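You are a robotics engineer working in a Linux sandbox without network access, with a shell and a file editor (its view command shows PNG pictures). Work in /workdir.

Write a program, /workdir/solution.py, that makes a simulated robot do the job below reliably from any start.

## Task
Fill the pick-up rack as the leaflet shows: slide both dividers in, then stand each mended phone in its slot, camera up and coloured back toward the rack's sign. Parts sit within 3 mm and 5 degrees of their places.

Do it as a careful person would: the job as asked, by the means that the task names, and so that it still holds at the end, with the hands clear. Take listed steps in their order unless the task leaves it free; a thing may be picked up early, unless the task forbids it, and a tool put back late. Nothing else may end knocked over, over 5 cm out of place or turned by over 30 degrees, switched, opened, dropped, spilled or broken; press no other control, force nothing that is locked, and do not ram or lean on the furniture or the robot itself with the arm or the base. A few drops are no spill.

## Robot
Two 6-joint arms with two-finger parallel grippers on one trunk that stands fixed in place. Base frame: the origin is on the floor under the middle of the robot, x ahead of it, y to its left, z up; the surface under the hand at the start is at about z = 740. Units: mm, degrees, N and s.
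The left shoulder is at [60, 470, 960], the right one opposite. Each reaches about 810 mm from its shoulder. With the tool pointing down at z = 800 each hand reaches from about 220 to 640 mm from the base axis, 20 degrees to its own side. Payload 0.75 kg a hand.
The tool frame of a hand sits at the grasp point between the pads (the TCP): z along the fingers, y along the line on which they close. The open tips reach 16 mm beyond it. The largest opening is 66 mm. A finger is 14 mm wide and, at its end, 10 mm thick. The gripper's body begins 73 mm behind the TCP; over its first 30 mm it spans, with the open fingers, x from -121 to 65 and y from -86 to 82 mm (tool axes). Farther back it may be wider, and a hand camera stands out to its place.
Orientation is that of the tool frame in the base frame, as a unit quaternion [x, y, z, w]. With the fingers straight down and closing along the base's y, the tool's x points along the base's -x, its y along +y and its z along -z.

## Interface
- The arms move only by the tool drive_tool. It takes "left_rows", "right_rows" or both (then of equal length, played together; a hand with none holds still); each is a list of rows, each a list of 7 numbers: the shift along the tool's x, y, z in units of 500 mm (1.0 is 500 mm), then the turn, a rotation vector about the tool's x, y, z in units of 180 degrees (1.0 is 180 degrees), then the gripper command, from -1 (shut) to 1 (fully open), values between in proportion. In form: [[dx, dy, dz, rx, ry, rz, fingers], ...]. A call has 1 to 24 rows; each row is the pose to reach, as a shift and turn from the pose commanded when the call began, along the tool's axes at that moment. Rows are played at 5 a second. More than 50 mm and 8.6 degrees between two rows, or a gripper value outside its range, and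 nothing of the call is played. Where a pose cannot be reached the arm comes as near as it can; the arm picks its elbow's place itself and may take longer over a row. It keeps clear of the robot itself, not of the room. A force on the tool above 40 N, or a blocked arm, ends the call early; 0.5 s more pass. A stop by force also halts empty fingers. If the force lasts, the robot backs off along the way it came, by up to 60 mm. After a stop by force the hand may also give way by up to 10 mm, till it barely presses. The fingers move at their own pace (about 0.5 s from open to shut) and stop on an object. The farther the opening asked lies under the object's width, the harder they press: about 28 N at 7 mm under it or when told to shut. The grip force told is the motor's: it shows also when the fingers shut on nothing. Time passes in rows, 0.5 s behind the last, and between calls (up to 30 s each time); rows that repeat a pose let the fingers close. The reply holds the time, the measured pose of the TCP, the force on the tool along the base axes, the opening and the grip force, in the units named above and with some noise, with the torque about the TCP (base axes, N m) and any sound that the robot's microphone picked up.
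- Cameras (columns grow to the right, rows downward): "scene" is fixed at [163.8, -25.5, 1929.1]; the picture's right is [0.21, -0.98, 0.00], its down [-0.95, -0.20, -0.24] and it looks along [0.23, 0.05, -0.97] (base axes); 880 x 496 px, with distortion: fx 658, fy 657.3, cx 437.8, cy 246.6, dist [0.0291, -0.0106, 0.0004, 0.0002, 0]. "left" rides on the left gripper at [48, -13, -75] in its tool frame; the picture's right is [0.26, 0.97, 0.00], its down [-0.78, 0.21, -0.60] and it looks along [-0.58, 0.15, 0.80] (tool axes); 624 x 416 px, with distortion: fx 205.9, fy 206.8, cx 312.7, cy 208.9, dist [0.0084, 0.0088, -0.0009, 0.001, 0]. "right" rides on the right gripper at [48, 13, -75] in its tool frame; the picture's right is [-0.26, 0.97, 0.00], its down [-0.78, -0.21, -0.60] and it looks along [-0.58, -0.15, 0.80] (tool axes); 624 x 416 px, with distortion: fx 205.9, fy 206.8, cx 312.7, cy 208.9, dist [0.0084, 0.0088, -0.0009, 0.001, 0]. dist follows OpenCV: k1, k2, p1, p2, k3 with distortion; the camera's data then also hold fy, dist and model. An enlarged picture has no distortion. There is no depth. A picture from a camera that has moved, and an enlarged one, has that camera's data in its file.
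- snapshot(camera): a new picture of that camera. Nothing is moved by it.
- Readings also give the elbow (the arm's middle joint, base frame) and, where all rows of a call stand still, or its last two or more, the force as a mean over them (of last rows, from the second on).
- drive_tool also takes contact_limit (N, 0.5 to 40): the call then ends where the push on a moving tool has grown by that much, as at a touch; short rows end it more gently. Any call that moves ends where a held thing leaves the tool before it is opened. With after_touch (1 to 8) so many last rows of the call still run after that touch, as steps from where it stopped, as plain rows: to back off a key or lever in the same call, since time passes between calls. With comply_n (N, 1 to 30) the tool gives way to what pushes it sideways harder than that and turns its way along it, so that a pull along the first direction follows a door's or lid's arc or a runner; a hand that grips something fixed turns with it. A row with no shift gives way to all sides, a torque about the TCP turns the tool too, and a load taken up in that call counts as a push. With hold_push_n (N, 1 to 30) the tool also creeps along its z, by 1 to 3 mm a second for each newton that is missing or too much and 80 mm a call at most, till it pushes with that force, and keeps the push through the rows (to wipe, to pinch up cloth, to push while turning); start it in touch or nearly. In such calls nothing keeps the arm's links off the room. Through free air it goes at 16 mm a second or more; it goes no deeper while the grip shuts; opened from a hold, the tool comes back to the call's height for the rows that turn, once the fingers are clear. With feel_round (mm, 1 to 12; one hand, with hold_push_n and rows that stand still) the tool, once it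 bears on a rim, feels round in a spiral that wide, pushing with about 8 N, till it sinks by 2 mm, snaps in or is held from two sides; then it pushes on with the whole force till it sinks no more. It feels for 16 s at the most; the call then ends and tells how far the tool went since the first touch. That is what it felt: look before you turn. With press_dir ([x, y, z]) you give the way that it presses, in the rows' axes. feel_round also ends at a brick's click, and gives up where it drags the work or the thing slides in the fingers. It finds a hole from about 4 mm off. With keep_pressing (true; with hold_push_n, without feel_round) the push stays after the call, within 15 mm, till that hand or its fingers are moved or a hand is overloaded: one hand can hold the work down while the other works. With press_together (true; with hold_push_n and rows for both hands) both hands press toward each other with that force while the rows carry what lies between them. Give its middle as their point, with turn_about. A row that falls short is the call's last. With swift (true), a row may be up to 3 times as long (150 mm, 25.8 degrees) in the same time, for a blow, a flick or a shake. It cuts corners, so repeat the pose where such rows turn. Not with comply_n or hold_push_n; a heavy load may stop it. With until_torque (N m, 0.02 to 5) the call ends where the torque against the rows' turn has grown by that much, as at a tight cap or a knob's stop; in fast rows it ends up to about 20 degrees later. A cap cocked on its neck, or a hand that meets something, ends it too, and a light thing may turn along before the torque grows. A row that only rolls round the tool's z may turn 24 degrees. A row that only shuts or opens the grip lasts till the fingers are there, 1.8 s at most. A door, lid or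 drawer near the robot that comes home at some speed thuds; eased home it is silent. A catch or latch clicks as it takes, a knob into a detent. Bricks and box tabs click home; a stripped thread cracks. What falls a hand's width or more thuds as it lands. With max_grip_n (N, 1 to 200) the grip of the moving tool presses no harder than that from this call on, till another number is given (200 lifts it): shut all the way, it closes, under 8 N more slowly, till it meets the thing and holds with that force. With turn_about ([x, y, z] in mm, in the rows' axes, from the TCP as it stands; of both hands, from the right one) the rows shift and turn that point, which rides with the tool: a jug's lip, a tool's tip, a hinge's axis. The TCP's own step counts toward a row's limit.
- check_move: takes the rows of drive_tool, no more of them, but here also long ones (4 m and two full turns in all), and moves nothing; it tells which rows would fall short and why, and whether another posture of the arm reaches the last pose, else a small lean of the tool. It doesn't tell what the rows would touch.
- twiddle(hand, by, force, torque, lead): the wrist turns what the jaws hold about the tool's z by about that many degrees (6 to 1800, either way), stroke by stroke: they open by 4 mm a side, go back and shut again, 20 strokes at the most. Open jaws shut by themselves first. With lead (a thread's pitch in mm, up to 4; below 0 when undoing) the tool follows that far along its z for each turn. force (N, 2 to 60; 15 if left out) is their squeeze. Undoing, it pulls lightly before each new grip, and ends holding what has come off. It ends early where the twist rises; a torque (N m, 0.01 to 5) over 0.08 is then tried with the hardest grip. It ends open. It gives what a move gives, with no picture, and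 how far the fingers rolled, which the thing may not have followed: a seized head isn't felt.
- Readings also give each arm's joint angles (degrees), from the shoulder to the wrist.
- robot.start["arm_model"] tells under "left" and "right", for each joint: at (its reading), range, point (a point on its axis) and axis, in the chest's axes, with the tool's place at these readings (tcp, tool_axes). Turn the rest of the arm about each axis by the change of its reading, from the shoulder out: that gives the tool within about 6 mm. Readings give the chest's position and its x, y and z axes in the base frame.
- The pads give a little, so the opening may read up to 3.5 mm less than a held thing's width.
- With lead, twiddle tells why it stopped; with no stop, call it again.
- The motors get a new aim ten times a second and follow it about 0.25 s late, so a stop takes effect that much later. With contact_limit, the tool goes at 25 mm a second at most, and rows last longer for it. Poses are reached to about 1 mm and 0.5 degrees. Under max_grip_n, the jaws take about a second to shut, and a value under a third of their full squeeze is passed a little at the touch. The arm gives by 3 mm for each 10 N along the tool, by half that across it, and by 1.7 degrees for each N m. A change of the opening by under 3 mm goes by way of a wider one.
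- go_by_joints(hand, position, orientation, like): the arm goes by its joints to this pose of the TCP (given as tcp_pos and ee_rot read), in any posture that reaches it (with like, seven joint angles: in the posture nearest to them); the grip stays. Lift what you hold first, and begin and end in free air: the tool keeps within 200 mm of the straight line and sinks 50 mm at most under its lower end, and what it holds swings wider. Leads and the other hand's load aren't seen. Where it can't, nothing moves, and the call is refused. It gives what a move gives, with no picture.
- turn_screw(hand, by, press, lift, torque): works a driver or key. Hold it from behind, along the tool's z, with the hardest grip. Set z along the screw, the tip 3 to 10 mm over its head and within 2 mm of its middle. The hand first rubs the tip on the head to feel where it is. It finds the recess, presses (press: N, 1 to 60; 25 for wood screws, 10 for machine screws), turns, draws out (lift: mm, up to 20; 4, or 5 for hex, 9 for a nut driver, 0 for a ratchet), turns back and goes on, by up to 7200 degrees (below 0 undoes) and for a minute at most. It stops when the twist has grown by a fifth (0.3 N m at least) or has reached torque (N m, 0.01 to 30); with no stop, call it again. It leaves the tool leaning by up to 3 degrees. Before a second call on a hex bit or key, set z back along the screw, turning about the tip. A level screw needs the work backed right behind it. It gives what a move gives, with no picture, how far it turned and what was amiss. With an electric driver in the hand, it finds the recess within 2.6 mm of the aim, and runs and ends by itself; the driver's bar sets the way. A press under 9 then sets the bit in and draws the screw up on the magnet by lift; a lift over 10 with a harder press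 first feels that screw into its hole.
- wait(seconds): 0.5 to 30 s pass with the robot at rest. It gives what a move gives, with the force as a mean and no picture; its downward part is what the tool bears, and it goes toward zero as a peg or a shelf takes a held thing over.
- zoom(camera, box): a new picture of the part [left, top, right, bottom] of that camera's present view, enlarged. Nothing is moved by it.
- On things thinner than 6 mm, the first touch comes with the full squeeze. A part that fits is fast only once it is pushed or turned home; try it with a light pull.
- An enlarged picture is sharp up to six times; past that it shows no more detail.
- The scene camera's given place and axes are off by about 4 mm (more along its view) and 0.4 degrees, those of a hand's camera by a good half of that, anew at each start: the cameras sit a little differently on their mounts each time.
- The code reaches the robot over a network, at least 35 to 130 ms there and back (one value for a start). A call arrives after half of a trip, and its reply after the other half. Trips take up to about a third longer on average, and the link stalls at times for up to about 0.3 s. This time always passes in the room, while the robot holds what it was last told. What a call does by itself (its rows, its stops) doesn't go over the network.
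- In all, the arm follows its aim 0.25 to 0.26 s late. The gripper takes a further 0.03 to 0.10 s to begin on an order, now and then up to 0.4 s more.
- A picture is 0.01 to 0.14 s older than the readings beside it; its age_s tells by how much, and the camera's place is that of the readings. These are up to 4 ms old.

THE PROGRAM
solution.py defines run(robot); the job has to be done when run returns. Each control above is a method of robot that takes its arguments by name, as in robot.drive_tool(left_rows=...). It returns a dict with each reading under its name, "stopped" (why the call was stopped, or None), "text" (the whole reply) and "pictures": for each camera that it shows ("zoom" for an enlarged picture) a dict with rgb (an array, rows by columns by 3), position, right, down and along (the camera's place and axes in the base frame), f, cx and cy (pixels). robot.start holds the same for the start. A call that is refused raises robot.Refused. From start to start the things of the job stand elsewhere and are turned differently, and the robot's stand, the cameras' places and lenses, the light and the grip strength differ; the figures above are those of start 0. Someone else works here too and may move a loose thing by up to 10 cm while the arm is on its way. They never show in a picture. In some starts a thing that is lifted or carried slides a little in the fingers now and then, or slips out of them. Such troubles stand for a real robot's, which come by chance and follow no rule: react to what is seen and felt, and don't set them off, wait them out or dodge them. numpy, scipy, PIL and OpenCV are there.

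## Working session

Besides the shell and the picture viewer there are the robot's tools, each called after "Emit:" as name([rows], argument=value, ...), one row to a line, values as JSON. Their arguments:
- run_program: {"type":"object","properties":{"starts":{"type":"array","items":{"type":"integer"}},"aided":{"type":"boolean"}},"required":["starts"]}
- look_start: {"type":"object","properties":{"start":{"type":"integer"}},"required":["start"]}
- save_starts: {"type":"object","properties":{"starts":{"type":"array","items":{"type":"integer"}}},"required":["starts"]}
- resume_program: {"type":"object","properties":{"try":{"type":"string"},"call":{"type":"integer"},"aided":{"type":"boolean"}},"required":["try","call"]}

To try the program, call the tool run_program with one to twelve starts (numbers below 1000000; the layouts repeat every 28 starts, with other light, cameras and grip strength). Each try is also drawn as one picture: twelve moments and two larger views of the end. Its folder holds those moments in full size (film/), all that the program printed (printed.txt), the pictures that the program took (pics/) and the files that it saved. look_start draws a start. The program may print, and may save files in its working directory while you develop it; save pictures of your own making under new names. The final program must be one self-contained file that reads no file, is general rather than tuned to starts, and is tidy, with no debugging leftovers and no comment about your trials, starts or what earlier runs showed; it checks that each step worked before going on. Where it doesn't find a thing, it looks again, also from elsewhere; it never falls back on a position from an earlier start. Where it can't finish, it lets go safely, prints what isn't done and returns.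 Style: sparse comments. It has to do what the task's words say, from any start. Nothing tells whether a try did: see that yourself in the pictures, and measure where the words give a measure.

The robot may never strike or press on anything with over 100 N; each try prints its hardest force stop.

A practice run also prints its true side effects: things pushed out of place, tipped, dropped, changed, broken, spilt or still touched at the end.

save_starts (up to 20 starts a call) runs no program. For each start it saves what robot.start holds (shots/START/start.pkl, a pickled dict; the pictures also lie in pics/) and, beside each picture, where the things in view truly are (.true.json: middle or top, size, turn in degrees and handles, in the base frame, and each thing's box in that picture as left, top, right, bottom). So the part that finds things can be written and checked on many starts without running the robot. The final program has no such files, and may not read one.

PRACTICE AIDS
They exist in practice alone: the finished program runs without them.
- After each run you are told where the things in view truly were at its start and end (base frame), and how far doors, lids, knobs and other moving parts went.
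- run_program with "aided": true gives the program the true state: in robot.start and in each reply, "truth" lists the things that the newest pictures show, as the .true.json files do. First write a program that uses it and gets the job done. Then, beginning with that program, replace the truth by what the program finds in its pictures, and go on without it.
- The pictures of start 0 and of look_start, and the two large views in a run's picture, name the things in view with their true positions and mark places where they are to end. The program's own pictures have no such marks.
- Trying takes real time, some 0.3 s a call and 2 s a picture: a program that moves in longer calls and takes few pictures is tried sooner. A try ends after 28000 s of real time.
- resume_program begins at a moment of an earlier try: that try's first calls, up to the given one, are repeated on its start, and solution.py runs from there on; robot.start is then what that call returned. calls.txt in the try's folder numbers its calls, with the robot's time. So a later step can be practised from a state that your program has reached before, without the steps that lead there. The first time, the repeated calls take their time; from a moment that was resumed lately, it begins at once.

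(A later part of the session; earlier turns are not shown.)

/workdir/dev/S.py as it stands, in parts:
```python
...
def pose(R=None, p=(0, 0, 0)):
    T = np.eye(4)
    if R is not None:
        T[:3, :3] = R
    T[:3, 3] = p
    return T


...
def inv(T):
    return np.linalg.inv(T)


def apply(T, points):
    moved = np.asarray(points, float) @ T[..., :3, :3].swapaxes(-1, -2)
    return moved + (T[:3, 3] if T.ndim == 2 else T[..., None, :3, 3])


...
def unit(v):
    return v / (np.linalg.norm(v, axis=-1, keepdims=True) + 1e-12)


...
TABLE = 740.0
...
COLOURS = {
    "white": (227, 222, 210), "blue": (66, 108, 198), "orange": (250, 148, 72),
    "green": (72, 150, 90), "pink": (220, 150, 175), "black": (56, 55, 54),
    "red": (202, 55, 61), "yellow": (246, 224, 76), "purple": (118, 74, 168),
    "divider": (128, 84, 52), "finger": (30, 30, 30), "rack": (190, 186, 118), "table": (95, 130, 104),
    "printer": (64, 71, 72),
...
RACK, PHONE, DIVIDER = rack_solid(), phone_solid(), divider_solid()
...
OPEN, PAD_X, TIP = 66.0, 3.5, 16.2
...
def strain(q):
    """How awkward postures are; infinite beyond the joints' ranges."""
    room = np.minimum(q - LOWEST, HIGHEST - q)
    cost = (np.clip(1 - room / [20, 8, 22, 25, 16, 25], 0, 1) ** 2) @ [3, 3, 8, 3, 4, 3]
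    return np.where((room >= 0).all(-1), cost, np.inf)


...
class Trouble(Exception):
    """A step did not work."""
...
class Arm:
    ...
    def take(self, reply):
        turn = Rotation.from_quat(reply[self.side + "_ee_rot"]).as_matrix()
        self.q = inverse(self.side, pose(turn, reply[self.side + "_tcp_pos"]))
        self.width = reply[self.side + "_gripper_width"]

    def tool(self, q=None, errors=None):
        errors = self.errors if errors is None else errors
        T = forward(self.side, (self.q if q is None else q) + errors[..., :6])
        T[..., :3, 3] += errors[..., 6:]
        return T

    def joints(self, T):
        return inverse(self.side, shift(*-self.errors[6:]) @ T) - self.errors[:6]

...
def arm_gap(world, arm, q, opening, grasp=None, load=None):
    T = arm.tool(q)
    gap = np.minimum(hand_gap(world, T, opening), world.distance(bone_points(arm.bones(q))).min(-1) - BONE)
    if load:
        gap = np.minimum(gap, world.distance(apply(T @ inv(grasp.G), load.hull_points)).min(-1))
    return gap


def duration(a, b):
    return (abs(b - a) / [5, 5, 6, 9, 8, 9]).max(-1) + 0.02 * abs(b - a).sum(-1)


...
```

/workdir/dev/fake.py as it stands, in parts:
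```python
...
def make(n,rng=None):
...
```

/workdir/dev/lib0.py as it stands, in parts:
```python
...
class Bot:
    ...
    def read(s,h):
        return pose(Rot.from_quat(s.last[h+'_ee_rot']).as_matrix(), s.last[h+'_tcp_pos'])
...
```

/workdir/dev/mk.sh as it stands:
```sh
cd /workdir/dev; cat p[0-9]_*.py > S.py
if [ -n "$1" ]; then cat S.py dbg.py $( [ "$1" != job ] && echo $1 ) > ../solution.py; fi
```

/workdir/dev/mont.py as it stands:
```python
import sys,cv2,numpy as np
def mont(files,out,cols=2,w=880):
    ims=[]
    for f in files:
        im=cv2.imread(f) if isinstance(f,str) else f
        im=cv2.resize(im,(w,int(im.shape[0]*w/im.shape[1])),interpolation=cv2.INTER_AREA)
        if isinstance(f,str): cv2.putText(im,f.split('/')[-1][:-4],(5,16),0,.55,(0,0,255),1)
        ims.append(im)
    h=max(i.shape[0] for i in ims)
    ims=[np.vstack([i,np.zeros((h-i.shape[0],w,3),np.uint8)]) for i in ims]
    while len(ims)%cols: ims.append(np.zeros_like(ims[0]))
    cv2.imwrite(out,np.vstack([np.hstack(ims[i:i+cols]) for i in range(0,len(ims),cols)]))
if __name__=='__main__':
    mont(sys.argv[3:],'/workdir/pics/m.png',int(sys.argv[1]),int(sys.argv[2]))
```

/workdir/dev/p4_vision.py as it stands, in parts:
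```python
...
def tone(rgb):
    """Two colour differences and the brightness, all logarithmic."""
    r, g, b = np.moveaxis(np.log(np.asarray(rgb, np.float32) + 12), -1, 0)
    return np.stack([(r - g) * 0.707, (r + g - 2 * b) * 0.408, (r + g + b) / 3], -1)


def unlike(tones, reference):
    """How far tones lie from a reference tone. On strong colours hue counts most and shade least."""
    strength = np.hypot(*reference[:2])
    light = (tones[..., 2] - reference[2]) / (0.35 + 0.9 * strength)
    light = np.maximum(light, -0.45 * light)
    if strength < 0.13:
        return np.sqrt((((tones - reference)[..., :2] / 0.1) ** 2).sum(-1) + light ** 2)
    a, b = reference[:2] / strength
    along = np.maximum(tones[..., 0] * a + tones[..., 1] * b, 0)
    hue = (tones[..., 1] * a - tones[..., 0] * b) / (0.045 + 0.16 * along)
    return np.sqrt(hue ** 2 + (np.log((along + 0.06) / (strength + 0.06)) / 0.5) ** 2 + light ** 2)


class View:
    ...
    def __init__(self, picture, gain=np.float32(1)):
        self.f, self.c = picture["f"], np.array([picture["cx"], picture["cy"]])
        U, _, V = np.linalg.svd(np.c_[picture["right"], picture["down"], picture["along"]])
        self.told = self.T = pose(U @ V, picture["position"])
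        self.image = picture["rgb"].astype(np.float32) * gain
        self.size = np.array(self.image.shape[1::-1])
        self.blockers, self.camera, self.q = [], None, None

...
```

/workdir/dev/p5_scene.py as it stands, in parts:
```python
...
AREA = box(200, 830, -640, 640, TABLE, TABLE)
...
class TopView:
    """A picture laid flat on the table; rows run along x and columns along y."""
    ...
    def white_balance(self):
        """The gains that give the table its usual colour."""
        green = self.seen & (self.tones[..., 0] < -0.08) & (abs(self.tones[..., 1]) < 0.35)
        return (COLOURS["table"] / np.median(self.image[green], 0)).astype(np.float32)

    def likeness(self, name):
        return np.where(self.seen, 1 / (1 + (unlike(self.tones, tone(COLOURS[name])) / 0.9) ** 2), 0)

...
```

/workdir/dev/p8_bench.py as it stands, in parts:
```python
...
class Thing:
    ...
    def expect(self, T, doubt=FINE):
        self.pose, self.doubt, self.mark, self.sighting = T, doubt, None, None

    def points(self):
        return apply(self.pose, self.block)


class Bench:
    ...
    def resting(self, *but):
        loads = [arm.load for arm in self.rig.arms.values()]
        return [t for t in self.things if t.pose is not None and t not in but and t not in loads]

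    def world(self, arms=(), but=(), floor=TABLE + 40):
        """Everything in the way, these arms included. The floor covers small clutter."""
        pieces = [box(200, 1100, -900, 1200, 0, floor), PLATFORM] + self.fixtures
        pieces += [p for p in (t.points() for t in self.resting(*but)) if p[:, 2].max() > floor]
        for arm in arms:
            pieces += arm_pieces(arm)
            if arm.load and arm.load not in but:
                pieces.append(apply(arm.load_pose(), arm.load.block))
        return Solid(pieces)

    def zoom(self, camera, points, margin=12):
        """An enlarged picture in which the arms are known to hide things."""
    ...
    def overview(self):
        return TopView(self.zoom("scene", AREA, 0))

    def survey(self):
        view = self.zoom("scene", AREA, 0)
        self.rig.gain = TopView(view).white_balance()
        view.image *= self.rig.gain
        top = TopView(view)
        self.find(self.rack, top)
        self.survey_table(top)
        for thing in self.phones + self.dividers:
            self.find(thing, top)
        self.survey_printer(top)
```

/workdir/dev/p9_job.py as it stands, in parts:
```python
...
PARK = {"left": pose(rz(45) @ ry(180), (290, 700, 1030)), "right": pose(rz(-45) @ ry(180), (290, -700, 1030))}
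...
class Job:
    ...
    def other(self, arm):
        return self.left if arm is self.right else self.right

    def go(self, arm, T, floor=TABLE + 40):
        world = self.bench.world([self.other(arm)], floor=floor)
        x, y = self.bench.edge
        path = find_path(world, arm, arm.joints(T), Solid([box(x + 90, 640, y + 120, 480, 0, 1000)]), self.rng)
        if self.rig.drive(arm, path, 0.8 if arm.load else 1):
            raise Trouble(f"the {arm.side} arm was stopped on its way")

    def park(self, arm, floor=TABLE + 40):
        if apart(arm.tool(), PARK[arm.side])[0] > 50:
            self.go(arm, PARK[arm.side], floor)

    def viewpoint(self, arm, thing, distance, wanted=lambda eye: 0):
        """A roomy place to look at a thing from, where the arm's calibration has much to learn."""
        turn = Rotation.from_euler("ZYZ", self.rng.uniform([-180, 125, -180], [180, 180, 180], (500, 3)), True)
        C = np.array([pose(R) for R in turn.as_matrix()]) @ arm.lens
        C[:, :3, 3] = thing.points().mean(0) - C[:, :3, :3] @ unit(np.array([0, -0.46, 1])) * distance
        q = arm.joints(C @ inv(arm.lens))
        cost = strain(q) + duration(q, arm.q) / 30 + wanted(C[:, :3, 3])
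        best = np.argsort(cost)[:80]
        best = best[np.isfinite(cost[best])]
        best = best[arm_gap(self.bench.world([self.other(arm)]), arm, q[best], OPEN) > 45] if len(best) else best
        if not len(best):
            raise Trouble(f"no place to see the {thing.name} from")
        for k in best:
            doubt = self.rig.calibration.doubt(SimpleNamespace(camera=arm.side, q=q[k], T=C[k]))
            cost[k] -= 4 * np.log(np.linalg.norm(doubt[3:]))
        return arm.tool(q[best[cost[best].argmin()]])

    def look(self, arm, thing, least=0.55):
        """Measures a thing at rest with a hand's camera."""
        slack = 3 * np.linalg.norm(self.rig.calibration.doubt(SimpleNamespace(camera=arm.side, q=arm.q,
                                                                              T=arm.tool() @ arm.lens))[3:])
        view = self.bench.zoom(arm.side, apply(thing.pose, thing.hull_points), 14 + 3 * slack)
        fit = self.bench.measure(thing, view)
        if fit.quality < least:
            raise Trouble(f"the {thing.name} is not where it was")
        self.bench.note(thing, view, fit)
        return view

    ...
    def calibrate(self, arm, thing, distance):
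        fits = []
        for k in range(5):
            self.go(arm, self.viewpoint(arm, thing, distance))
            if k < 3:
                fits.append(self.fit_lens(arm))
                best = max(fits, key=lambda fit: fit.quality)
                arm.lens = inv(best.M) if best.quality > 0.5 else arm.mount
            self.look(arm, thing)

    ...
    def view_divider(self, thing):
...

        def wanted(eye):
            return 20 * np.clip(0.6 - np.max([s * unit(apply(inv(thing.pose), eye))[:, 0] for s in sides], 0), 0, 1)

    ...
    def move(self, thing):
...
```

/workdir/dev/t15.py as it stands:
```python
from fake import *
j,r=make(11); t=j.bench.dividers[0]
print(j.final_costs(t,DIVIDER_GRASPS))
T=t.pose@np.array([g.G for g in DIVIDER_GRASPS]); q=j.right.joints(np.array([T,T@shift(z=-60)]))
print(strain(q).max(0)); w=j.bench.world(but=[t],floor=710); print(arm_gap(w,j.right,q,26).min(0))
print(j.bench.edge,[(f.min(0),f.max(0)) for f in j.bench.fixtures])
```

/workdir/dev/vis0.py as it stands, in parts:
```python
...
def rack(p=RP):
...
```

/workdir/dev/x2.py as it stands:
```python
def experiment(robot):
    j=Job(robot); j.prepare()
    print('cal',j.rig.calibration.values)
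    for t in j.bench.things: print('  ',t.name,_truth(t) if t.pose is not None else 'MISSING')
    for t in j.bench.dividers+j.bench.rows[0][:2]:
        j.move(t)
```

View /workdir/pics/m.png

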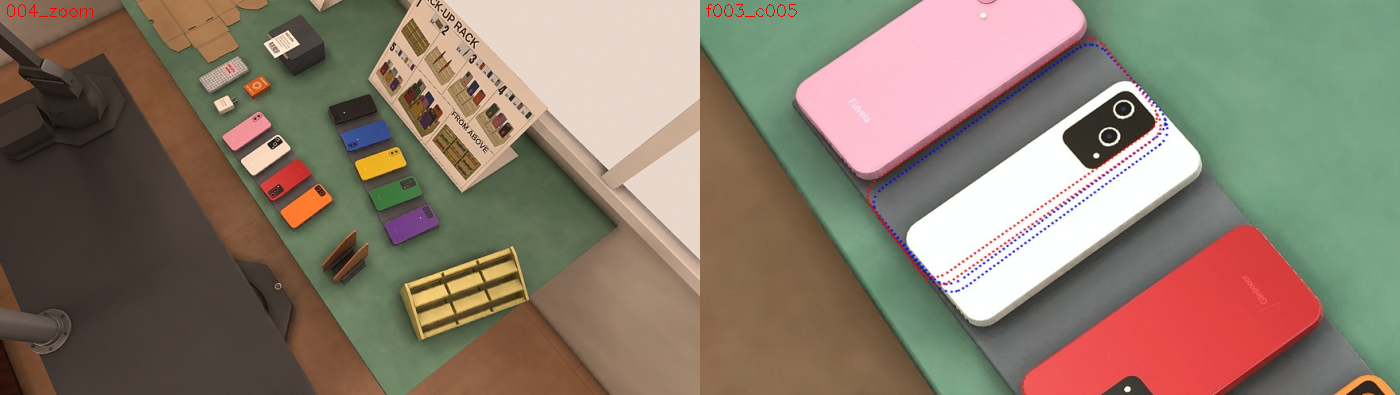

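```bash
cd /workdir/dev; python3 - <<'E'
s=open('p4_vision.py').read()
s=s.replace("def unlike(tones, reference):","def unlike(tones, reference, shade=0.45):").replace("np.maximum(light, -0.45 * light)","np.maximum(light, -shade * light)")
s=s.replace('self.image = picture["rgb"].astype(np.float32) * gain','self.image = np.minimum(picture["rgb"].astype(np.float32) * gain, 255 * gain.min())')
open('p4_vision.py','w').write(s)
s=open('p5_scene.py').read()
s=s.replace('''        return np.where(self.seen, 1 / (1 + (unlike(self.tones, tone(COLOURS[name])) / 0.9) ** 2), 0)''','''        far = unlike(self.tones, tone(COLOURS[name]), 1.2 if name == "white" else 0.45)
        return np.where(self.seen, 1 / (1 + (far / 0.9) ** 2), 0)''')
open('p5_scene.py','w').write(s)
s=open('p8_bench.py').read()
s=s.replace('''        view = self.zoom("scene", AREA, 0)
        self.rig.gain = TopView(view).white_balance()
        view.image *= self.rig.gain
        top = TopView(view)
''','''        self.rig.gain = self.rig.gain * self.overview().white_balance()
        top = self.overview()
''')
s=s.replace('''        pieces += [p for p in (t.points() for t in self.resting(*but)) if p[:, 2].max() > floor]
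''','''        for thing in self.resting(*but):
            if thing is self.rack and floor <= TABLE:
                pieces += [apply(thing.pose, piece) for piece in RACK.corners]
            elif thing.points()[:, 2].max() > floor:
                pieces.append(thing.points())
''')
open('p8_bench.py','w').write(s)
s=open('p9_job.py').read()
a=s.index('    def viewpoint'); b=s.index('    def look')
s=s[:a]+'''    def viewpoint(self, arm, thing, distance, wanted):
        """A roomy place to look at a thing from; wanted gives a cost for the joint angles and the camera's place."""
        turn = Rotation.from_euler("ZYZ", self.rng.uniform([-180, 125, -180], [180, 180, 180], (800, 3)), True)
        C = np.array([pose(R) for R in turn.as_matrix()]) @ arm.lens
        C[:, :3, 3] = thing.points().mean(0) - C[:, :3, :3] @ unit(np.array([0, -0.46, 1])) * distance
        q = arm.joints(C @ inv(arm.lens))
        cost = strain(q) + duration(q, arm.q) / 30 + wanted(q, C[:, :3, 3])
        world = self.bench.world([self.other(arm)])
        for k in np.argsort(cost)[:np.isfinite(cost).sum()]:
            if arm_gap(world, arm, q[k], OPEN) > 45:
                return arm.tool(q[k])
        raise Trouble(f"no place to see the {thing.name} from")

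'''+s[b:]
s=s.replace('''        fits = []
        for k in range(5):
            self.go(arm, self.viewpoint(arm, thing, distance))
''','''        fits, visited = [], []

        def novelty(q, eye):
            if not visited:
                return abs(q[:, 3:] - [0, 80, 0]).sum(1) / 50
            return -np.linalg.norm((q[:, None] - visited) / [20, 20, 30, 30, 15, 80], axis=2).min(1).clip(0, 4)

        for k in range(5):
            self.go(arm, self.viewpoint(arm, thing, distance, novelty))
            visited.append(arm.q)
''')
s=s.replace("def wanted(eye):","def wanted(q, eye):")
open('p9_job.py','w').write(s)
E
sh mk.sh; python3 t11.py | grep -v "^    " | cut -c1-220 | head -10; python3 t15.py | head -2
cat > t17.py <<'E'
from fake import *
import sys,builtins
S.print=lambda *a,**k:None
for n in map(int,sys.argv[1:]):
    j,r=make(n); t0=time.time(); out=[]
    for a in j.arms: j.park(a,860)
    ho=j.hand_over; cnt=[0]
    def h(*a): cnt[0]+=1; return ho(*a)
    j.hand_over=h
    for t in j.bench.dividers+j.bench.phones:
        if t.pose is None: out.append('?'); continue
        cnt[0]=0
        try: j.move(t); out.append(str(cnt[0]))
        except Trouble as e:
            import traceback; fr=traceback.extract_tb(e.__traceback__)
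            out.append('[%s: %s @%s]'%(t.name,e,'>'.join(f.name for f in fr[1:] if f.name not in('h',))))
            for a in j.arms: a.load=None; a.q=a.aim=a.joints(PARK[a.side]); r.T[a.side]=PARK[a.side]; a.take(dict(r.state,**{a.side+'_tcp_pos':PARK[a.side][:3,3],a.side+'_ee_rot':Rotation.from_matrix(PARK[a.side][:3,:3]).as_quat()})); r.state[a.side+'_tcp_pos']=PARK[a.side][:3,3]; r.state[a.side+'_ee_rot']=Rotation.from_matrix(PARK[a.side][:3,:3]).as_quat()
            t.expect(j.rack.pose@t.place); t.placed=True
    print(n,' '.join(out),'rows',r.rows,'calls',r.calls,'cpu',round(time.time()-t0),flush=True)
E
timeout 500 python3 t17.py 11
```

```text
005_start0 [0.9  0.86 0.75]  whi 0.52/0.35 blu 0.55/0.10 ora 0.40/0.28 gre 0.53/0.18 pin 0.47/0.10 bla 0.43/0.23 red 0.69/0.13 yel 0.29/0.23 pur 0.49/0.13
005_start2 [0.88 0.93 0.93]  whi(!2 450) 0.41/0.45 blu 0.79/0.13 ora 0.38/0.28 gre 0.18/0.15 pin 0.47/0.09 bla 0.53/0.27 red 0.68/0.15 yel 0.32/0.19 pur 0.58/0.09
005_start3 [1.06 1.06 1.04]  whi 0.61/0.45 blu 0.80/0.13 ora 0.76/0.27 gre 0.54/0.15 pin 0.59/0.07 bla 0.54/0.22 red 0.65/0.12 yel 0.73/0.20 pur 0.64/0.08
005_start4 [1.24 1.23 1.18]  whi 0.64/0.42 blu 0.74/0.13 ora 0.63/0.28 gre 0.54/0.15 pin 0.64/0.09 bla 0.55/0.45 red 0.70/0.11 yel 0.66/0.17 pur 0.65/0.10
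006_start10 [0.89 0.91 0.88]  whi 0.59/0.42 blu 0.75/0.12 ora 0.77/0.31 gre 0.49/0.17 pin 0.55/0.10 bla 0.46/0.42 red 0.66/0.12 yel 0.76/0.17 pur 0.44/0.06
006_start11 [1.   1.16 1.23]  whi 0.58/0.40 blu 0.76/0.13 ora 0.70/0.33 gre 0.58/0.15 pin 0.59/0.09 bla 0.37/0.26 red 0.61/0.12 yel 0.60/0.20 pur 0.74/0.12
006_start13 [1.12 1.21 1.23]  whi 0.57/0.44 blu 0.70/0.12 ora 0.76/0.29 gre 0.54/0.17 pin 0.60/0.08 bla 0.53/0.40 red 0.67/0.11 yel 0.77/0.21 pur 0.46/0.06
006_start5 [0.96 1.06 1.08]  whi 0.67/0.40 blu 0.79/0.14 ora 0.77/0.32 gre 0.59/0.13 pin 0.62/0.11 bla 0.35/0.25 red 0.64/0.12 yel 0.59/0.18 pur 0.74/0.14
006_start7 [0.77 0.8  0.76]  whi 0.44/0.39 blu 0.74/0.11 ora 0.42/0.27 gre 0.62/0.15 pin 0.53/0.08 bla 0.56/0.22 red 0.67/0.14 yel 0.35/0.21 pur 0.68/0.13
006_start8 [0.99 1.02 0.98]  whi 0.56/0.43 blu 0.78/0.12 ora 0.77/0.27 gre 0.52/0.13 pin 0.60/0.10 bla 0.52/0.19 red 0.57/0.10 yel 0.64/0.19 pur 0.71/0.12
[2.06 2.06 2.2  2.2  2.25 2.25 2.24 2.24 2.2  2.2  2.24 2.24 2.25 2.25 2.2  2.2  2.06 2.06]
[ inf  inf 0.47 0.82 0.   0.62 0.   0.38 0.   0.09 0.   0.   0.   0.   0.05 0.08 0.1  0.09]
11 0 0 1 3 1 4 [pink phone: no clear way for the right arm @move>insert>go>find_path] [black phone: no clear way for the right arm @move>insert>go>find_path] [red phone: no clear way for the right arm @move>insert>go>find_path] [yellow phone: no way to take the yellow phone to its place @move>pick>choose_grasp] [purple phone: no clear way for the right arm @move>insert>go>find_path] rows 1993 calls 305 cpu 51
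```

```bash
cd /workdir/dev; sh mk.sh x2.py
```

```text
(no output)
```

Emit:
run_program(starts=[11], aided=true)

```text
start 11: the program ran to its end; ended at 361 s after 238 calls; force stops 0; side effects: none; picture: runs/009_start11/film.png
truly, at the start (base frame, mm): pick-up rack middle [561.0, -438.0, 788.0], turned -16.0 degrees; rack divider middle [386.0, -198.0, 796.0], turned -83.0 degrees; rack divider middle [391.0, -237.0, 796.0], turned -83.0 degrees; white mended phone middle [383.0, 135.0, 755.0], turned -85.0 degrees; blue mended phone middle [631.0, 30.0, 755.0], turned 75.0 degrees; orange mended phone middle [392.0, -45.0, 755.0], turned -86.0 degrees; green mended phone middle [594.0, -146.0, 755.0], turned -104.0 degrees; pink mended phone middle [379.0, 224.0, 755.0], turned -85.0 degrees; black mended phone middle [649.0, 118.0, 755.0], turned 75.0 degrees; red mended phone middle [387.0, 45.0, 755.0], turned 94.0 degrees; yellow mended phone middle [613.0, -58.0, 755.0], turned -104.0 degrees; purple mended phone middle [576.0, -234.0, 755.0], turned -100.0 degrees; divider stand middle [388.0, -219.0, 752.0], turned -83.0 degrees; short phone mat middle [385.0, 90.0, 745.0], turned -87.0 degrees; charger middle [378.0, 334.0, 750.0], turned -94.0 degrees
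truly, at the end (base frame, mm): pick-up rack middle [560.0, -437.0, 788.0], turned -16.0 degrees; rack divider middle [520.0, -425.0, 800.0], turned -16.0 degrees; rack divider middle [600.0, -449.0, 800.0], turned -16.0 degrees; white mended phone middle [490.0, -375.0, 846.0], turned -16.0 degrees; blue mended phone middle [569.0, -398.0, 847.0], turned -16.0 degrees; orange mended phone middle [392.0, -45.0, 755.0], turned -86.0 degrees; green mended phone middle [594.0, -146.0, 755.0], turned -104.0 degrees; pink mended phone middle [379.0, 224.0, 755.0], turned -85.0 degrees; black mended phone middle [649.0, 118.0, 755.0], turned 75.0 degrees; red mended phone middle [387.0, 45.0, 755.0], turned 94.0 degrees; yellow mended phone middle [613.0, -58.0, 755.0], turned -104.0 degrees; purple mended phone middle [576.0, -234.0, 755.0], turned -100.0 degrees; mailer front wall middle [366.0, 725.0, 741.0], turned to 0.0 degrees (shut 90.0, open 0.0); mailer right front ear middle [367.0, 605.0, 741.0], turned to -0.0 degrees (shut 90.0, open 0.0); mailer middle [455.0, 725.0, 741.0], turned -90.0 degrees; mailer left front ear middle [367.0, 845.0, 741.0], turned to -0.0 degrees (shut 90.0, open 0.0)
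truly, parts that move: mailer front wall turns from 90 (shut) to 0 (open) degrees: 0 at the start, 0 to 0 on the way, 0 at the end; mailer right front ear turns from 90 (shut) to 0 (open) degrees: -0 at the start, -0 to -0 on the way, -0 at the end; mailer left front ear turns from 90 (shut) to 0 (open) degrees: -0 at the start, -0 to -0 on the way, -0 at the end; mailer right inner wall turns from 90 (shut) to 0 (open) degrees: 0 at the start, 0 to 0 on the way, 0 at the end; mailer right wall top turns from 90 (shut) to 0 (open) degrees: 0 at the start, 0 to 0 on the way, 0 at the end
cal [ 1.3 -0.3 -0.1 -3.3  2.3  0.1  0.8  2.4  1.6 -0.3 -0.  -0.1  2.4 -1.5 -2.3 -3.4 -2.5 -0.7  3.8 -1.9  6.8 -0.2  0.1 -0.2]
calls 238 real 363 sim 361.4
```

```bash
cd /workdir/runs/009_start11; grep -n "> pick" dbg.txt; awk '/> pick/{n++} n==1||n==3' dbg.txt | cut -c1-190
```

```text
63: > pick 49 t 74.2 first divider
97: > pick 77 t 112.6 second divider
149: > pick 118 t 170.7 white phone
199: > pick 159 t 233.5 blue phone
 > pick 49 t 74.2 first divider
    go c49-51 left at [ 290.  700. 1030.] q [ 45.  -5. 104.   3.  80.   1.] off [-1.2  3.5  9.   0.6  1.2  0.1] w 66.0
    go c51-52 right at [ 376.  -109.4  935.3] q [ 58.  47.  47. -27. 112. 104.] off [-3.7 -0.2 -0.3 -0.1 -0.9  0.7] w 65.8
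  f041 c53 right first divider q 0.69 col 0.3 d [ 0.8 -1.9 -4.  -0.4 -1.7  0.7] err [-1.2  2.  -0.1] yaw 1.1 (tilt 3/2)
  f042 c53 right first divider q 0.31 col 0.3 d [-10.4  -3.1  -0.4   0.8  -1.4  -0.2] err [ 5.7 -9.5  3.8] yaw -179.8 (tilt 1/2)
    grip c54 right 26.0 w 25.8 0.1
    go c54-55 right at [ 407.4 -187.9  903.2] q [41. 24. 87. -6. 72. 36.] off [1.1 1.3 0.2 0.7 0.1 0.1] w 25.8
  f043 c56 right first divider q 0.79 col 0.8 d [-0.1  0.8  0.9  1.4  0.  -0.8] err [-1.7  2.1  0.8] yaw 0.3 (tilt 3/2)
    line c57 right at [ 405.3 -189.3  884.7] off [ 1.4  0.3  1.4 -0.   0.1  0.1] F [7.2 6.6 3. ] w 25.8
  f044 c58 right first divider q 0.80 col 0.8 d [-0.   1.3  1.1  0.7 -0.   0.1] err [-1.   2.2  1.9] yaw 0.3 (tilt 4/2)
    line c59 right at [ 405.3 -189.7  877.1] off [-2.2  0.1 -2.1 -0.2 -0.4  0.4] F [6.5 4.5 4.5] w 25.8
    line c60 right at [ 405.3 -189.7  877.1] off [ 1.2  0.5 -1.3 -0.1  0.  -0.4] F [5.4 4.  2.4] w 25.8
    line c61 right at [ 406.8 -190.9  846.1] off [-2.7 -0.4 -4.2 -0.4 -0.4 -0.1] F [2.8 3.9 6.1] w 25.8
    line c62 right at [ 406.8 -190.9  846.1] off [ 0.3  0.1 -0.5 -0.1 -0.3  0.1] F [-1.1 -1.6  3.7] w 25.8
    grip c63 right 0 w 2.3 24.8
    line c64 right at [ 406.4 -190.1  891. ] off [ 3.7 -1.4  6.6  0.4  0.6 -0. ] F [-1.2 -1.2 -9.9] w 2.3
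  f045 c65 right first divider q 0.87 col 0.8 d [ 0.8 -2.1  0.6 -1.4 -0.5  0.1] err [-3.2 -0.1  0.3] yaw 0.7 (tilt 4/3)
 > insert 65 t 99.1 first divider
    go c65-66 right at [ 531.5 -401.7  956.6] q [  8.  25.  74.   0.  82. -65.] off [-3.2  1.7 -3.2 -0.1 -0.8 -0.3] w 2.3
  f046 c67 right first divider q 0.80 col 0.5 d [ 0.1 -0.7  0.  -0.5 -0.1  0. ] err [ 0.7 -1.   2.9] yaw 0.6 (tilt 1/0)
  f047 c68 right rack q 0.73 d [-0.8 -1.   1.7 -0.1  0.  -0.1] err [2.9 1.6 1. ] yaw 0.2 (tilt 0/0)
    line c69 right at [ 530.7 -402.1  939.3] off [-2.6 -0.1 -0.7 -0.2 -0.4 -0.2] F [4.3 1.9 7.2] w 2.3
    line c70 right at [ 530.7 -402.1  939.3] off [ 0.2 -0.9  2.  -0.3  0.3  0.1] F [19.1  3.5  1. ] w 2.3
    line c71 right at [ 530.7 -402.1  921.3] off [1.9 1.2 1.3 0.  0.4 0.2] F [4.5 0.6 6.5] w 2.3
     offset 77.0 [-1.5 -2.4 76.2 -1.2 -2.4 75.5]
    line c72 right at [ 530.7 -402.1  874. ] off [ 1.3  0.5  1.  -0.2  0.1  0.1] F [5.7 0.7 6.1] w 2.3
     offset 29.666666666666668 [-1.  -1.4 28.7 -0.9 -1.4 28.5]
    line c73 right at [ 530.7 -402.1  843.3] off [ 0.5 -1.1 -7.1  0.3 -0.3 -0.1] F [ 3.1 -1.4 16.1] w 2.4
     offset -1 [ 1.8 -0.2  5.6  1.7 -0.2  6.2]
    line c74 right at [ 530.7 -402.1  841.3] off [ 0.4 -1.5 -9.1  0.8 -0.4  0.1] F [ 2.6 -2.1 23. ] w 2.4
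     offset -3 [ 2.8 -0.1  5.6  3.  -0.1  6.3]
  f048 c75 right first divider q 0.81 col 0.6 d [ 0.4  1.5 -0.1  1.  -0.3 -0.3] err [ 2.4 -0.7  1. ] yaw -0.2 (tilt 2/0)
    grip c76 right 13.0 w 13.7 0.5
    line c77 right at [ 531.3 -401.3  883.8] off [ 0.3 -2.6  2.2 -0.  -0.1 -0.1] F [-2.7 -0.1 -8.6] w 13.5
 > pick 118 t 170.7 white phone
    go c118-119 right at [ 290. -700. 1030.] q [-44.  -7. 103.  -2.  84.   3.] off [ 2.   0.4  0.4 -0.8 -0.5 -0. ] w 13.5
    grip c119 left 66.0 w 66.0 0.1
    go c119-121 left at [376.6 135.9 822.3] q [-48.  31.  92.   3.  54. 128.] off [-0.4  1.8 -3.6 -0.   0.4  0.3] w 66.0
  f061 c122 left white phone q 0.93 col 0.2 plain 0.78 end 5.08 d [ 2.2 -1.6  2.9 -0.   0.8  0. ] err [-3.9 -2.2  1. ] yaw 0.2 (tilt 0/0)
    line c123 left at [376.4 133.6 784.8] off [ 0.1 -0.4 -0.8 -0.3  0.1 -0.6] F [-8.   8.8  3.6] w 66.0
  f062 c124 left white phone q 0.93 col 0.1 plain 0.68 end 5.03 d [-0.3 -0.3 -0.7  0.   0.1  0.2] err [-3.3 -0.9 -0.3] yaw 0.4 (tilt 0/0)
    line c125 left at [376.3 134.  775.1] off [-1.7 -0.2 -1.8 -0.  -0.2 -0.3] F [-4.5  4.1  4.7] w 66.0
    line c126 left at [376.3 134.  775.1] off [-0.8  0.2  0.6  0.2  0.1 -0.1] F [-4.6  6.2  4.5] w 66.0
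    line c127 left at [376.4 134.  761.1] off [-1.   1.2 -1.2  0.   0.3  0.6] F [-5.5  5.   8.5] w 66.0
    grip c128 left 0 w 58.3 24.7
    line c129 left at [375.7 133.2 807.5] off [-0.7 -0.5  0.1  0.2 -0.2  0.4] F [-2.8  1.5 -9.5] w 58.3
  f063 c130 left white phone q 0.93 col 0.2 d [ 0.3 -0.7  1.1  0.2 -0.  -0.2] err [-4.   0.  -0.4] yaw 0.9 (tilt 0/0)
   chain 6.0 [array([   3.5,   54.2,   -0. ,    0. , -127.3,  127.3])]
 > hand_over 130 t 190.5 left 
    go c130-131 left at [460.5   6.3 931.4] q [-64.  39.  75.  68.  51. 143.] off [-4.2  3.   0.9  0.1 -0.5  0.4] w 58.3
    grip c132 right 32.0 w 32.4 0.1
  f064 c133 left white phone q 0.88 col 0.4 d [-0.2  0.1  0.   0.  -0.1 -0.1] err [-1.9  0.8  2.6] yaw 0.6 (tilt 56/56)
    go c133-134 right at [492.1 -96.8 974. ] q [ 24.  41.  68.  63.  78. 118.] off [-11.7   4.8   5.9  -0.1  -1.6   0.9] w 32.4
    line c135 right at [487.2 -79.5 965.3] off [-0.2  2.3 -0.1 -0.  -0.4  0.4] F [-16.6  -9.9  -0.5] w 32.4
  f065 c136 right white phone q 0.59 col 0.4 d [ 0.2 -5.9 -0.5 -2.1  0.4  0.1] err [-4.1  5.4 -2.1] yaw 0.9 (tilt 55/56)
    line c137 right at [483.6 -73.1 960.8] off [ 0.6  1.2 -0.2  0.1 -0.1  0.1] F [23.3 11.  -3.4] w 32.4
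    line c138 right at [476.2 -46.3 947.2] off [ 0.2  0.4 -0.5 -0.4 -0.1 -0.2] F [-18.4 -11.4   0.7] w 32.4
    grip c139 right 0 w 7.8 24.9
    grip c140 left 66.0 w 66.2 0.1
    line c141 left at [409.1   9.1 957.4] off [ 7.6 -5.9 -3.7  0.1  0.8 -0.9] F [  9.1 -20.3  -3.5] w 66.2
  f066 c142 right white phone q 0.57 col 1.8 d [ 1.1 -0.9 -0.1  0.3  0.2 -0.1] err [ 0.4  2.3 -2.2] yaw 0.8 (tilt 57/57)
  f067 c142 right white phone q 0.55 col 1.8 d [ 1.2 -1.4 -0.   0.4  0.2 -0.2] err [ 0.2  2.7 -2.4] yaw 0.7 (tilt 57/57)
 > insert 142 t 207.8 white phone
    go c142-144 left at [ 290.  700. 1030.] q [ 44.  -6. 104.   2.  80.   0.] off [-0.2  2.3  7.9  0.8  0.7 -0.3] w 66.2
    go c144-146 right at [ 494.9 -374.7  976.4] q [14. 18. 81. -2. 82. 31.] off [ 5.3  3.  -3.  -0.5  0.2 -0.7] w 7.8
  f068 c147 right white phone q 0.42 col 3.1 d [-0.1 -1.1  0.1  0.2 -0.3 -0.6] err [ 2.2 -1.1 -3.2] yaw 0.4 (tilt 90/90)
  f069 c147 right white phone q 0.42 col 3.1 d [ 0.  -1.7  0.2  0.2 -0.3 -0.7] err [ 2.3 -1.2 -3.7] yaw 0.4 (tilt 89/90)
  f070 c148 right rack q 0.83 d [-0.2 -2.9  0.2 -0.1 -0.1  0. ] err [ 1.2 -1.5  1.2] yaw 0.1 (tilt 0/0)
    line c149 right at [ 494.1 -377.3  957.4] off [ 1.2 -0.4  2.   0.   0.4  0.1] F [3.2 1.5 5.5] w 7.8
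    line c150 right at [ 494.1 -377.3  957.4] off [-0.6  1.4 -1.6 -0.  -0.2  0.2] F [-0.9 -0.4 -9. ] w 7.8
    line c151 right at [ 494.1 -377.3  957.4] off [-0.9  0.7 -1.2  0.1 -0.2 -0. ] F [15.7  3.9 -0.6] w 7.8
    line c152 right at [ 494.1 -377.3  957.4] off [ 0.6  0.7 -0.1 -0.2  0.1 -0. ] F [14.6  4.1 -1.2] w 7.8
    line c153 right at [ 494.1 -377.3  939.4] off [ 1.1  0.7  0.4  0.   0.2 -0. ] F [2.9 1.5 5.7] w 7.8
     offset 39.0 [-1.3  0.4 38.6 -1.3  0.4 38.5]
    line c154 right at [ 494.1 -377.3  917.4] off [ 0.8 -1.4  2.1  0.  -0.2 -0.1] F [3.6 0.6 5.4] w 7.8
     offset 17.0 [-0.3 -1.6 14.7 -0.3 -1.5 14.9]
    line c155 right at [ 494.1 -377.3  899.4] off [ 0.2  0.2 -0.6 -0.   0.3  0.4] F [ 1.8 -0.1  5.2] w 7.8
     offset -1 [-0.8  0.4 -0.3 -0.8  0.  -0.6]
    line c156 right at [ 494.1 -377.3  897.4] off [-0.9 -0.1 -1.4 -0.3  0.   0. ] F [4.  1.9 8.5] w 7.8
     offset -3 [ 0.8  0.4 -1.6  0.8  0.4 -1.6]
  f071 c157 right white phone q 0.24 col 4.3 d [-0.3 -0.3  0.1 -0.1 -0.3 -0.4] err [ 2.6 -2.6 -4.4] yaw -0.1 (tilt 90/90)
  f072 c157 right white phone q 0.23 col 4.3 d [-0.2 -0.3  0.1 -0.1 -0.2 -0.4] err [ 2.6 -2.6 -4.5] yaw -0.0 (tilt 90/90)
    grip c158 right 18.0 w 17.8 0.1
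    line c159 right at [ 496.1 -377.5  941.3] off [-1.2 -1.9  0.6  0.2 -0.2  0.1] F [-1.   0.2 -8.9] w 17.8
```

View /workdir/runs/009_start11/film.png

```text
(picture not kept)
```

```bash
cd /workdir/runs/009_start11; awk '/> pick/{n++} n==2' dbg.txt | tail -36 | cut -c1-150;  awk '/> pick/{n++} n==4' dbg.txt | grep -v " line \| grip " | cut -c1-170; cd /workdir/dev; python3 -c "
from mont import mont
P='/workdir/runs/009_start11/'
import glob
mont([glob.glob(P+'f%03d*'%n)[0] for n in (44,46,47,63,65,66,68,70,71)],'/workdir/pics/m.png',3,560)"
```

```text
    go c90-93 right at [ 609.  -429.1  956.7] q [  5.  46.  39.  -2.  97. 112.] off [ 1.6 -1.   1.9  0.6  0.4 -0.5] w 2.4
  f054 c94 right second divider q 0.75 col 0.8 d [-0.   0.2  0.6 -0.   0.  -0.2] err [1.2 5.8 0.7] yaw 0.5 (tilt 1/1)
  f055 c95 right rack q 0.72 d [-1.3  3.6 -1.9 -0.1  0.  -0.1] err [ 0.7  5.7 -1. ] yaw 0.1 (tilt 0/0)
    line c96 right at [ 608.8 -426.3  935.5] off [ 0.8  0.7 -0.2  0.4  0.2  0.4] F [27.2  1.9  4.4] w 2.4
    line c97 right at [ 608.8 -426.3  917.5] off [-1.9  0.6  2.5 -0.2 -0.3 -0.1] F [33.9  2.4  1.9] w 2.5
     offset 77.0 [ 1.  -2.5 74.9  0.9 -2.5 74.4]
    line c98 right at [ 608.8 -426.3  870.2] off [-1.5  1.9  1.1 -0.3 -0.1  0.2] F [11.2 -0.3  5.7] w 2.5
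     offset 29.666666666666668 [ 2.2 -1.7 28.7  2.6 -1.7 28.5]
    line c99 right at [ 608.8 -426.3  839.5] off [-0.7  0.6 -7.4 -0.6  0.3  0.1] F [15.7 -0.4 15. ] w 2.1
     offset -1 [ 1.4 -0.1  6.1  1.6 -0.1  6.6]
    line c100 right at [ 608.8 -426.3  949.5] off [ 3.1 -1.2  4.1  0.6  0.  -0.3] F [-31.2  -4.5  -8.1] w 2.1
  f056 c101 right second divider q 0.81 col 0.7 d [-0.1  0.   0.4  0.1  0.  -0.2] err [1.8 4.5 2.2] yaw 0.3 (tilt 1/0)
  f057 c102 right rack q 0.70 d [-1.3 -0.5  0.8 -0.1 -0.   0.1] err [1.4 3.7 0.1] yaw 0.2 (tilt 0/0)
    line c103 right at [ 607.6 -426.9  936. ] off [ 1.  -0.6  2.4  0.6 -0.  -0.1] F [34.9  4.4  4.3] w 2.1
    line c104 right at [ 607.6 -426.9  936. ] off [ 0.5 -0.8  0.1 -0.  -0.2 -0.1] F [34.6  4.4  3.9] w 2.1
    line c105 right at [ 607.6 -426.9  918. ] off [-0.5  0.5  2.1 -0.1  0.1  0. ] F [8.  0.7 5.4] w 2.4
     offset 77.0 [ 0.6 -0.6 74.8  0.7 -0.6 75. ]
    line c106 right at [ 607.6 -426.9  870.7] off [-1.4  0.8 -0.2 -0.3  0.1  0.1] F [10.2  0.4  6. ] w 2.4
     offset 29.666666666666668 [ 1.2 -1.3 29.7  1.4 -1.3 29.9]
    line c107 right at [ 607.6 -426.9  840. ] off [-0.8  2.4 -7.3 -0.7  0.1  0.2] F [15.8 -0.9 14.5] w 2.4
     offset -1 [ 3.4 -0.6  6.3  3.7 -0.6  6.4]
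    line c108 right at [ 607.6 -426.9  950. ] off [ 2.3 -0.9  4.7  0.8  0.  -0.2] F [-31.8  -3.3  -7.1] w 2.3
  f058 c109 right second divider q 0.81 col 0.8 d [ 0.7  0.7  0.   0.3 -0.4 -0.1] err [1.7 4.5 2.6] yaw 0.2 (tilt 0/1)
  f059 c110 right rack q 0.69 d [-0.8  0.6  0.7  0.  -0.1 -0.1] err [0.8 3.5 1. ] yaw 0.1 (tilt 0/0)
    line c111 right at [ 606.7 -427.1  936.7] off [-0.4 -1.3 -2.6 -0.2  0.3 -0.2] F [35.6  4.2  4.5] w 2.3
    line c112 right at [ 606.7 -427.1  918.7] off [-0.7  1.8 -3.5 -0.4 -0.1 -0.1] F [8.3 1.2 6.1] w 2.5
     offset 77.0 [ 2.7 -1.1 80.7  2.5 -1.1 80.4]
    line c113 right at [ 606.7 -427.1  871.4] off [-0.9  2.2 -2.6 -0.5  0.   0.2] F [ 9.1 -0.2  6. ] w 2.5
     offset 29.666666666666668 [ 2.9 -0.9 32.2  3.3 -0.9 32.3]
    line c114 right at [ 606.7 -427.1  840.7] off [-0.8  1.4 -6.1 -0.7  0.   0.2] F [19.6  0.  15.7] w 2.5
     offset -1 [ 2.3 -0.6  5.   2.7 -0.6  5.1]
    line c115 right at [ 606.7 -427.1  838.7] off [-0.7  1.5 -8.1 -0.7  0.2  0.2] F [-12.1  -2.8  13.4] w 2.5
     offset -3 [ 2.4 -0.2  4.9  2.8 -0.2  5.2]
  f060 c116 right second divider q 0.78 col 0.9 d [-0.1  0.   0.6 -0.7 -0.  -0.2] err [2.3 2.4 2.2] yaw -0.2 (tilt 1/1)
    grip c117 right 13.0 w 13.5 1.2
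    line c118 right at [ 606.  -425.   884.1] off [ 1.7 -3.4 10.4  1.1 -0.2 -0.3] F [-2.9 -0.9 -9.4] w 13.5
 > pick 159 t 233.5 blue phone
    go c159-160 right at [ 290. -700. 1030.] q [-44.  -6. 102.  -1.  85.   3.] off [ 0.3  2.  -2.4 -1.1 -0.1  0.2] w 17.8
    go c160-162 left at [561.5  51.7 809.4] q [-48.  52.  65.  41.  31. -60.] off [-0.6 -6.3 -1.6 -0.2  0.1 -0.5] w 66.2
  f073 c163 left blue phone q 0.85 col 0.3 plain 0.99 end 2.35 d [ 2.8 -0.5 -0.3  0.7 -1.3  0.7] err [ 1.1  5.2 -2.3] yaw 1.0 (tilt 0/0)
  f074 c165 left blue phone q 0.81 col 0.5 plain 0.98 end 2.35 d [-1.2 -0.8  0.8 -0.3 -0.1 -0.1] err [ 0.2  3.2 -1.7] yaw 0.8 (tilt 0/0)
  f075 c175 left blue phone q 0.84 col 1.0 d [ 0.5  0.1 -0.4  0.1 -0.1  0.2] err [ 0.3  2.7 -3.2] yaw 1.2 (tilt 0/0)
   chain 19.0 [array([  14.1,  -36.3,   -0. ,   29.6, -110.4, -110.4]), array([-16.2,  -3.5,  -0. ,  69.3,  69.3,  69.3]), array([   3.5,   54.2,   -0. ,    0. , -127.3, 
 > hand_over 175 t 256.4 left 
    go c175-176 left at [493.3  16.1 882.3] q [-33.  48.  72. -75.  53. 125.] off [ 1.7 -3.7  0.7  0.8  0.2  0. ] w 58.4
  f076 c178 left blue phone q 0.82 col 1.5 d [ 0.1  0.1 -0.2  0.1  0.1 -0.1] err [-3.6 -2.  -2.4] yaw 0.9 (tilt 28/28)
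    go c178-179 right at [ 501.6 -103.6  929.1] q [ 23.  44.  67.  62.  77. -13.] off [ 1.8 -1.7 -1.   1.6  0.6  0.8] w 32.2
  f077 c181 right blue phone q 0.79 col 0.7 d [ 2.6  2.5 -0.5 -0.7 -0.1 -0.1] err [ 0.1  1.2 -2.1] yaw 0.9 (tilt 28/28)
  f078 c191 right blue phone q 0.80 col 1.3 d [ 3.7  3.7 -0.8 -0.4 -0.4 -1.7] err [ 0.3  2.9 -2.8] yaw -0.3 (tilt 28/28)
   chain 12.0 [array([-16.2,  -3.5,  -0. ,  69.3,  69.3,  69.3]), array([   3.5,   54.2,   -0. ,    0. , -127.3,  127.3])]
 > hand_over 191 t 279.2 right 
    go c191-193 left at [ 290.  700. 1030.] q [ 44.  -6. 104.   2.  80.   1.] off [-2.   1.5  2.7  1.2 -0.2  0.2] w 66.2
    go c193-194 right at [475.5  -1.4 927.2] q [ 40.  35.  90. 101.  32.  31.] off [-8.8 -2.9  1.6  0.4 -1.1 -0.3] w 8.0
  f079 c196 right blue phone q 0.73 col 0.5 d [-1.1  4.9 -0.4  0.9 -0.1 -2.2] err [ 2.9  6.3 -5.2] yaw -1.1 (tilt 61/62)
    go c196-198 left at [478.3  96.6 925.7] q [-29.  28. 100. -87.  43. 152.] off [-5.3 -1.1 -0.6  0.4  0.1  0.4] w 31.9
  f080 c200 left blue phone q 0.53 col 2.1 d [ 5.7 -6.5 -1.4 -1.4  0.5 -0.4] err [ 0.4 -4.4 -3.2] yaw -1.0 (tilt 62/62)
  f081 c208 left blue phone q 0.05 col 6.8 d [-0.6  0.3  0.4 -0.1  0.  -1.6] err [ 1.8  4.5 -6.8] yaw -2.3 (tilt 61/60)
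  f082 c208 left blue phone q 0.38 col 2.1 d [-6.   3.7  0.6  0.5  0.4  8.2] err [ 2.6 10.8 -7.1] yaw 3.5 (tilt 61/60)
   chain 6.0 [array([   3.5,   54.2,   -0. ,    0. , -127.3,  127.3])]
 > hand_over 208 t 305.5 left 
    go c208-209 right at [ 290. -700. 1030.] q [-44.  -6. 103.   0.  87.   1.] off [ 7.   6.4 -0.4 -2.4  1.8 -1.5] w 32.5
    go c209-211 left at [504.1  52.6 906.2] q [-34.  36.  92. -97.  35.   8.] off [-0.   0.8  1.9 -0.1  0.1 -0.5] w 8.1
  f083 c212 left blue phone q 0.65 col 1.7 d [2.4 1.3 1.2 1.8 1.  3.9] err [-3.3 -1.6 -6.5] yaw 2.4 (tilt 32/148)
  f084 c212 left blue phone q 0.67 col 1.9 d [ 3.8 -1.1  1.4  1.5  1.2  5.2] err [-1.1 -1.8 -8.1] yaw 1.4 (tilt 32/148)
    go c212-214 right at [405.2 -14.  941.5] q [  66.   28.  100. -100.   41. -125.] off [-0.3 -5.2  0.9  0.5 -0.1 -1.4] w 32.5
  f085 c216 right blue phone q 0.81 col 0.2 d [ 1.4 -8.2 -4.5 -0.7  0.7  0.5] err [ 9.3  0.7 -6.4] yaw 1.4 (tilt 32/148)
  f086 c222 right blue phone q 0.19 col 5.1 d [ 2.3 -0.8 -0.3 -0.2 -0.5  0.1] err [ 1.7 -1.1 -2.5] yaw 0.8 (tilt 33/148)
  f087 c222 right blue phone q 0.19 col 5.1 d [ 3.  -0.2 -0.4 -0.2 -0.7 -1.9] err [ 1.4 -2.  -2.4] yaw 2.6 (tilt 33/148)
 > insert 222 t 334.5 blue phone
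    go c222-223 left at [ 290.  700. 1030.] q [ 44.  -6. 104.   2.  81.   0.] off [1.5 1.4 6.4 1.1 1.  0.2] w 32.3
    go c223-226 right at [ 577.8 -399.6  974.7] q [ 9. 37. 51. -3. 94. 28.] off [-0.6  1.7  0.4  0.5  0.6  1.1] w 7.9
  f088 c227 right blue phone q 0.14 col 5.5 d [ 0.2 -1.7 -0.6 -0.4 -0.5 -0.8] err [ 3.3  0.2 -3.4] yaw 0.7 (tilt 89/89)
  f089 c227 right blue phone q 0.14 col 5.8 d [ 1.8 -6.3 -0.2 -0.3 -0.3 -2.5] err [ 4.8 -0.7 -8. ] yaw 0.8 (tilt 89/89)
  f090 c228 right rack q 0.76 d [ 0.8  0.2 -0.6 -0.1 -0.2  0.1] err [ 1.9 -0.1  0.5] yaw 0.3 (tilt 1/0)
     offset 39.0 [-1.2  1.1 39.7 -1.2  1.1 39.4]
     offset 17.0 [ 0.1 -1.6 17.1  0.1 -1.4 17.5]
     offset -1 [ 0.1 -0.5  0.8  0.1 -0.4  0.6]
     offset -3 [ 0.8 -0.7  0.3  0.8 -0.8  0.5]
  f091 c236 right blue phone q 0.19 col 5.7 d [-0.4  3.   0.3  0.3 -0.2 -1.7] err [ 2.9 -1.6  0.4] yaw 0.2 (tilt 90/90)
  f092 c236 right blue phone q 0.18 col 5.8 d [-0.3  5.3 -0.1  0.  -0.4 -2.2] err [ 3.2 -1.3  2.7] yaw 0.0 (tilt 90/90)
```

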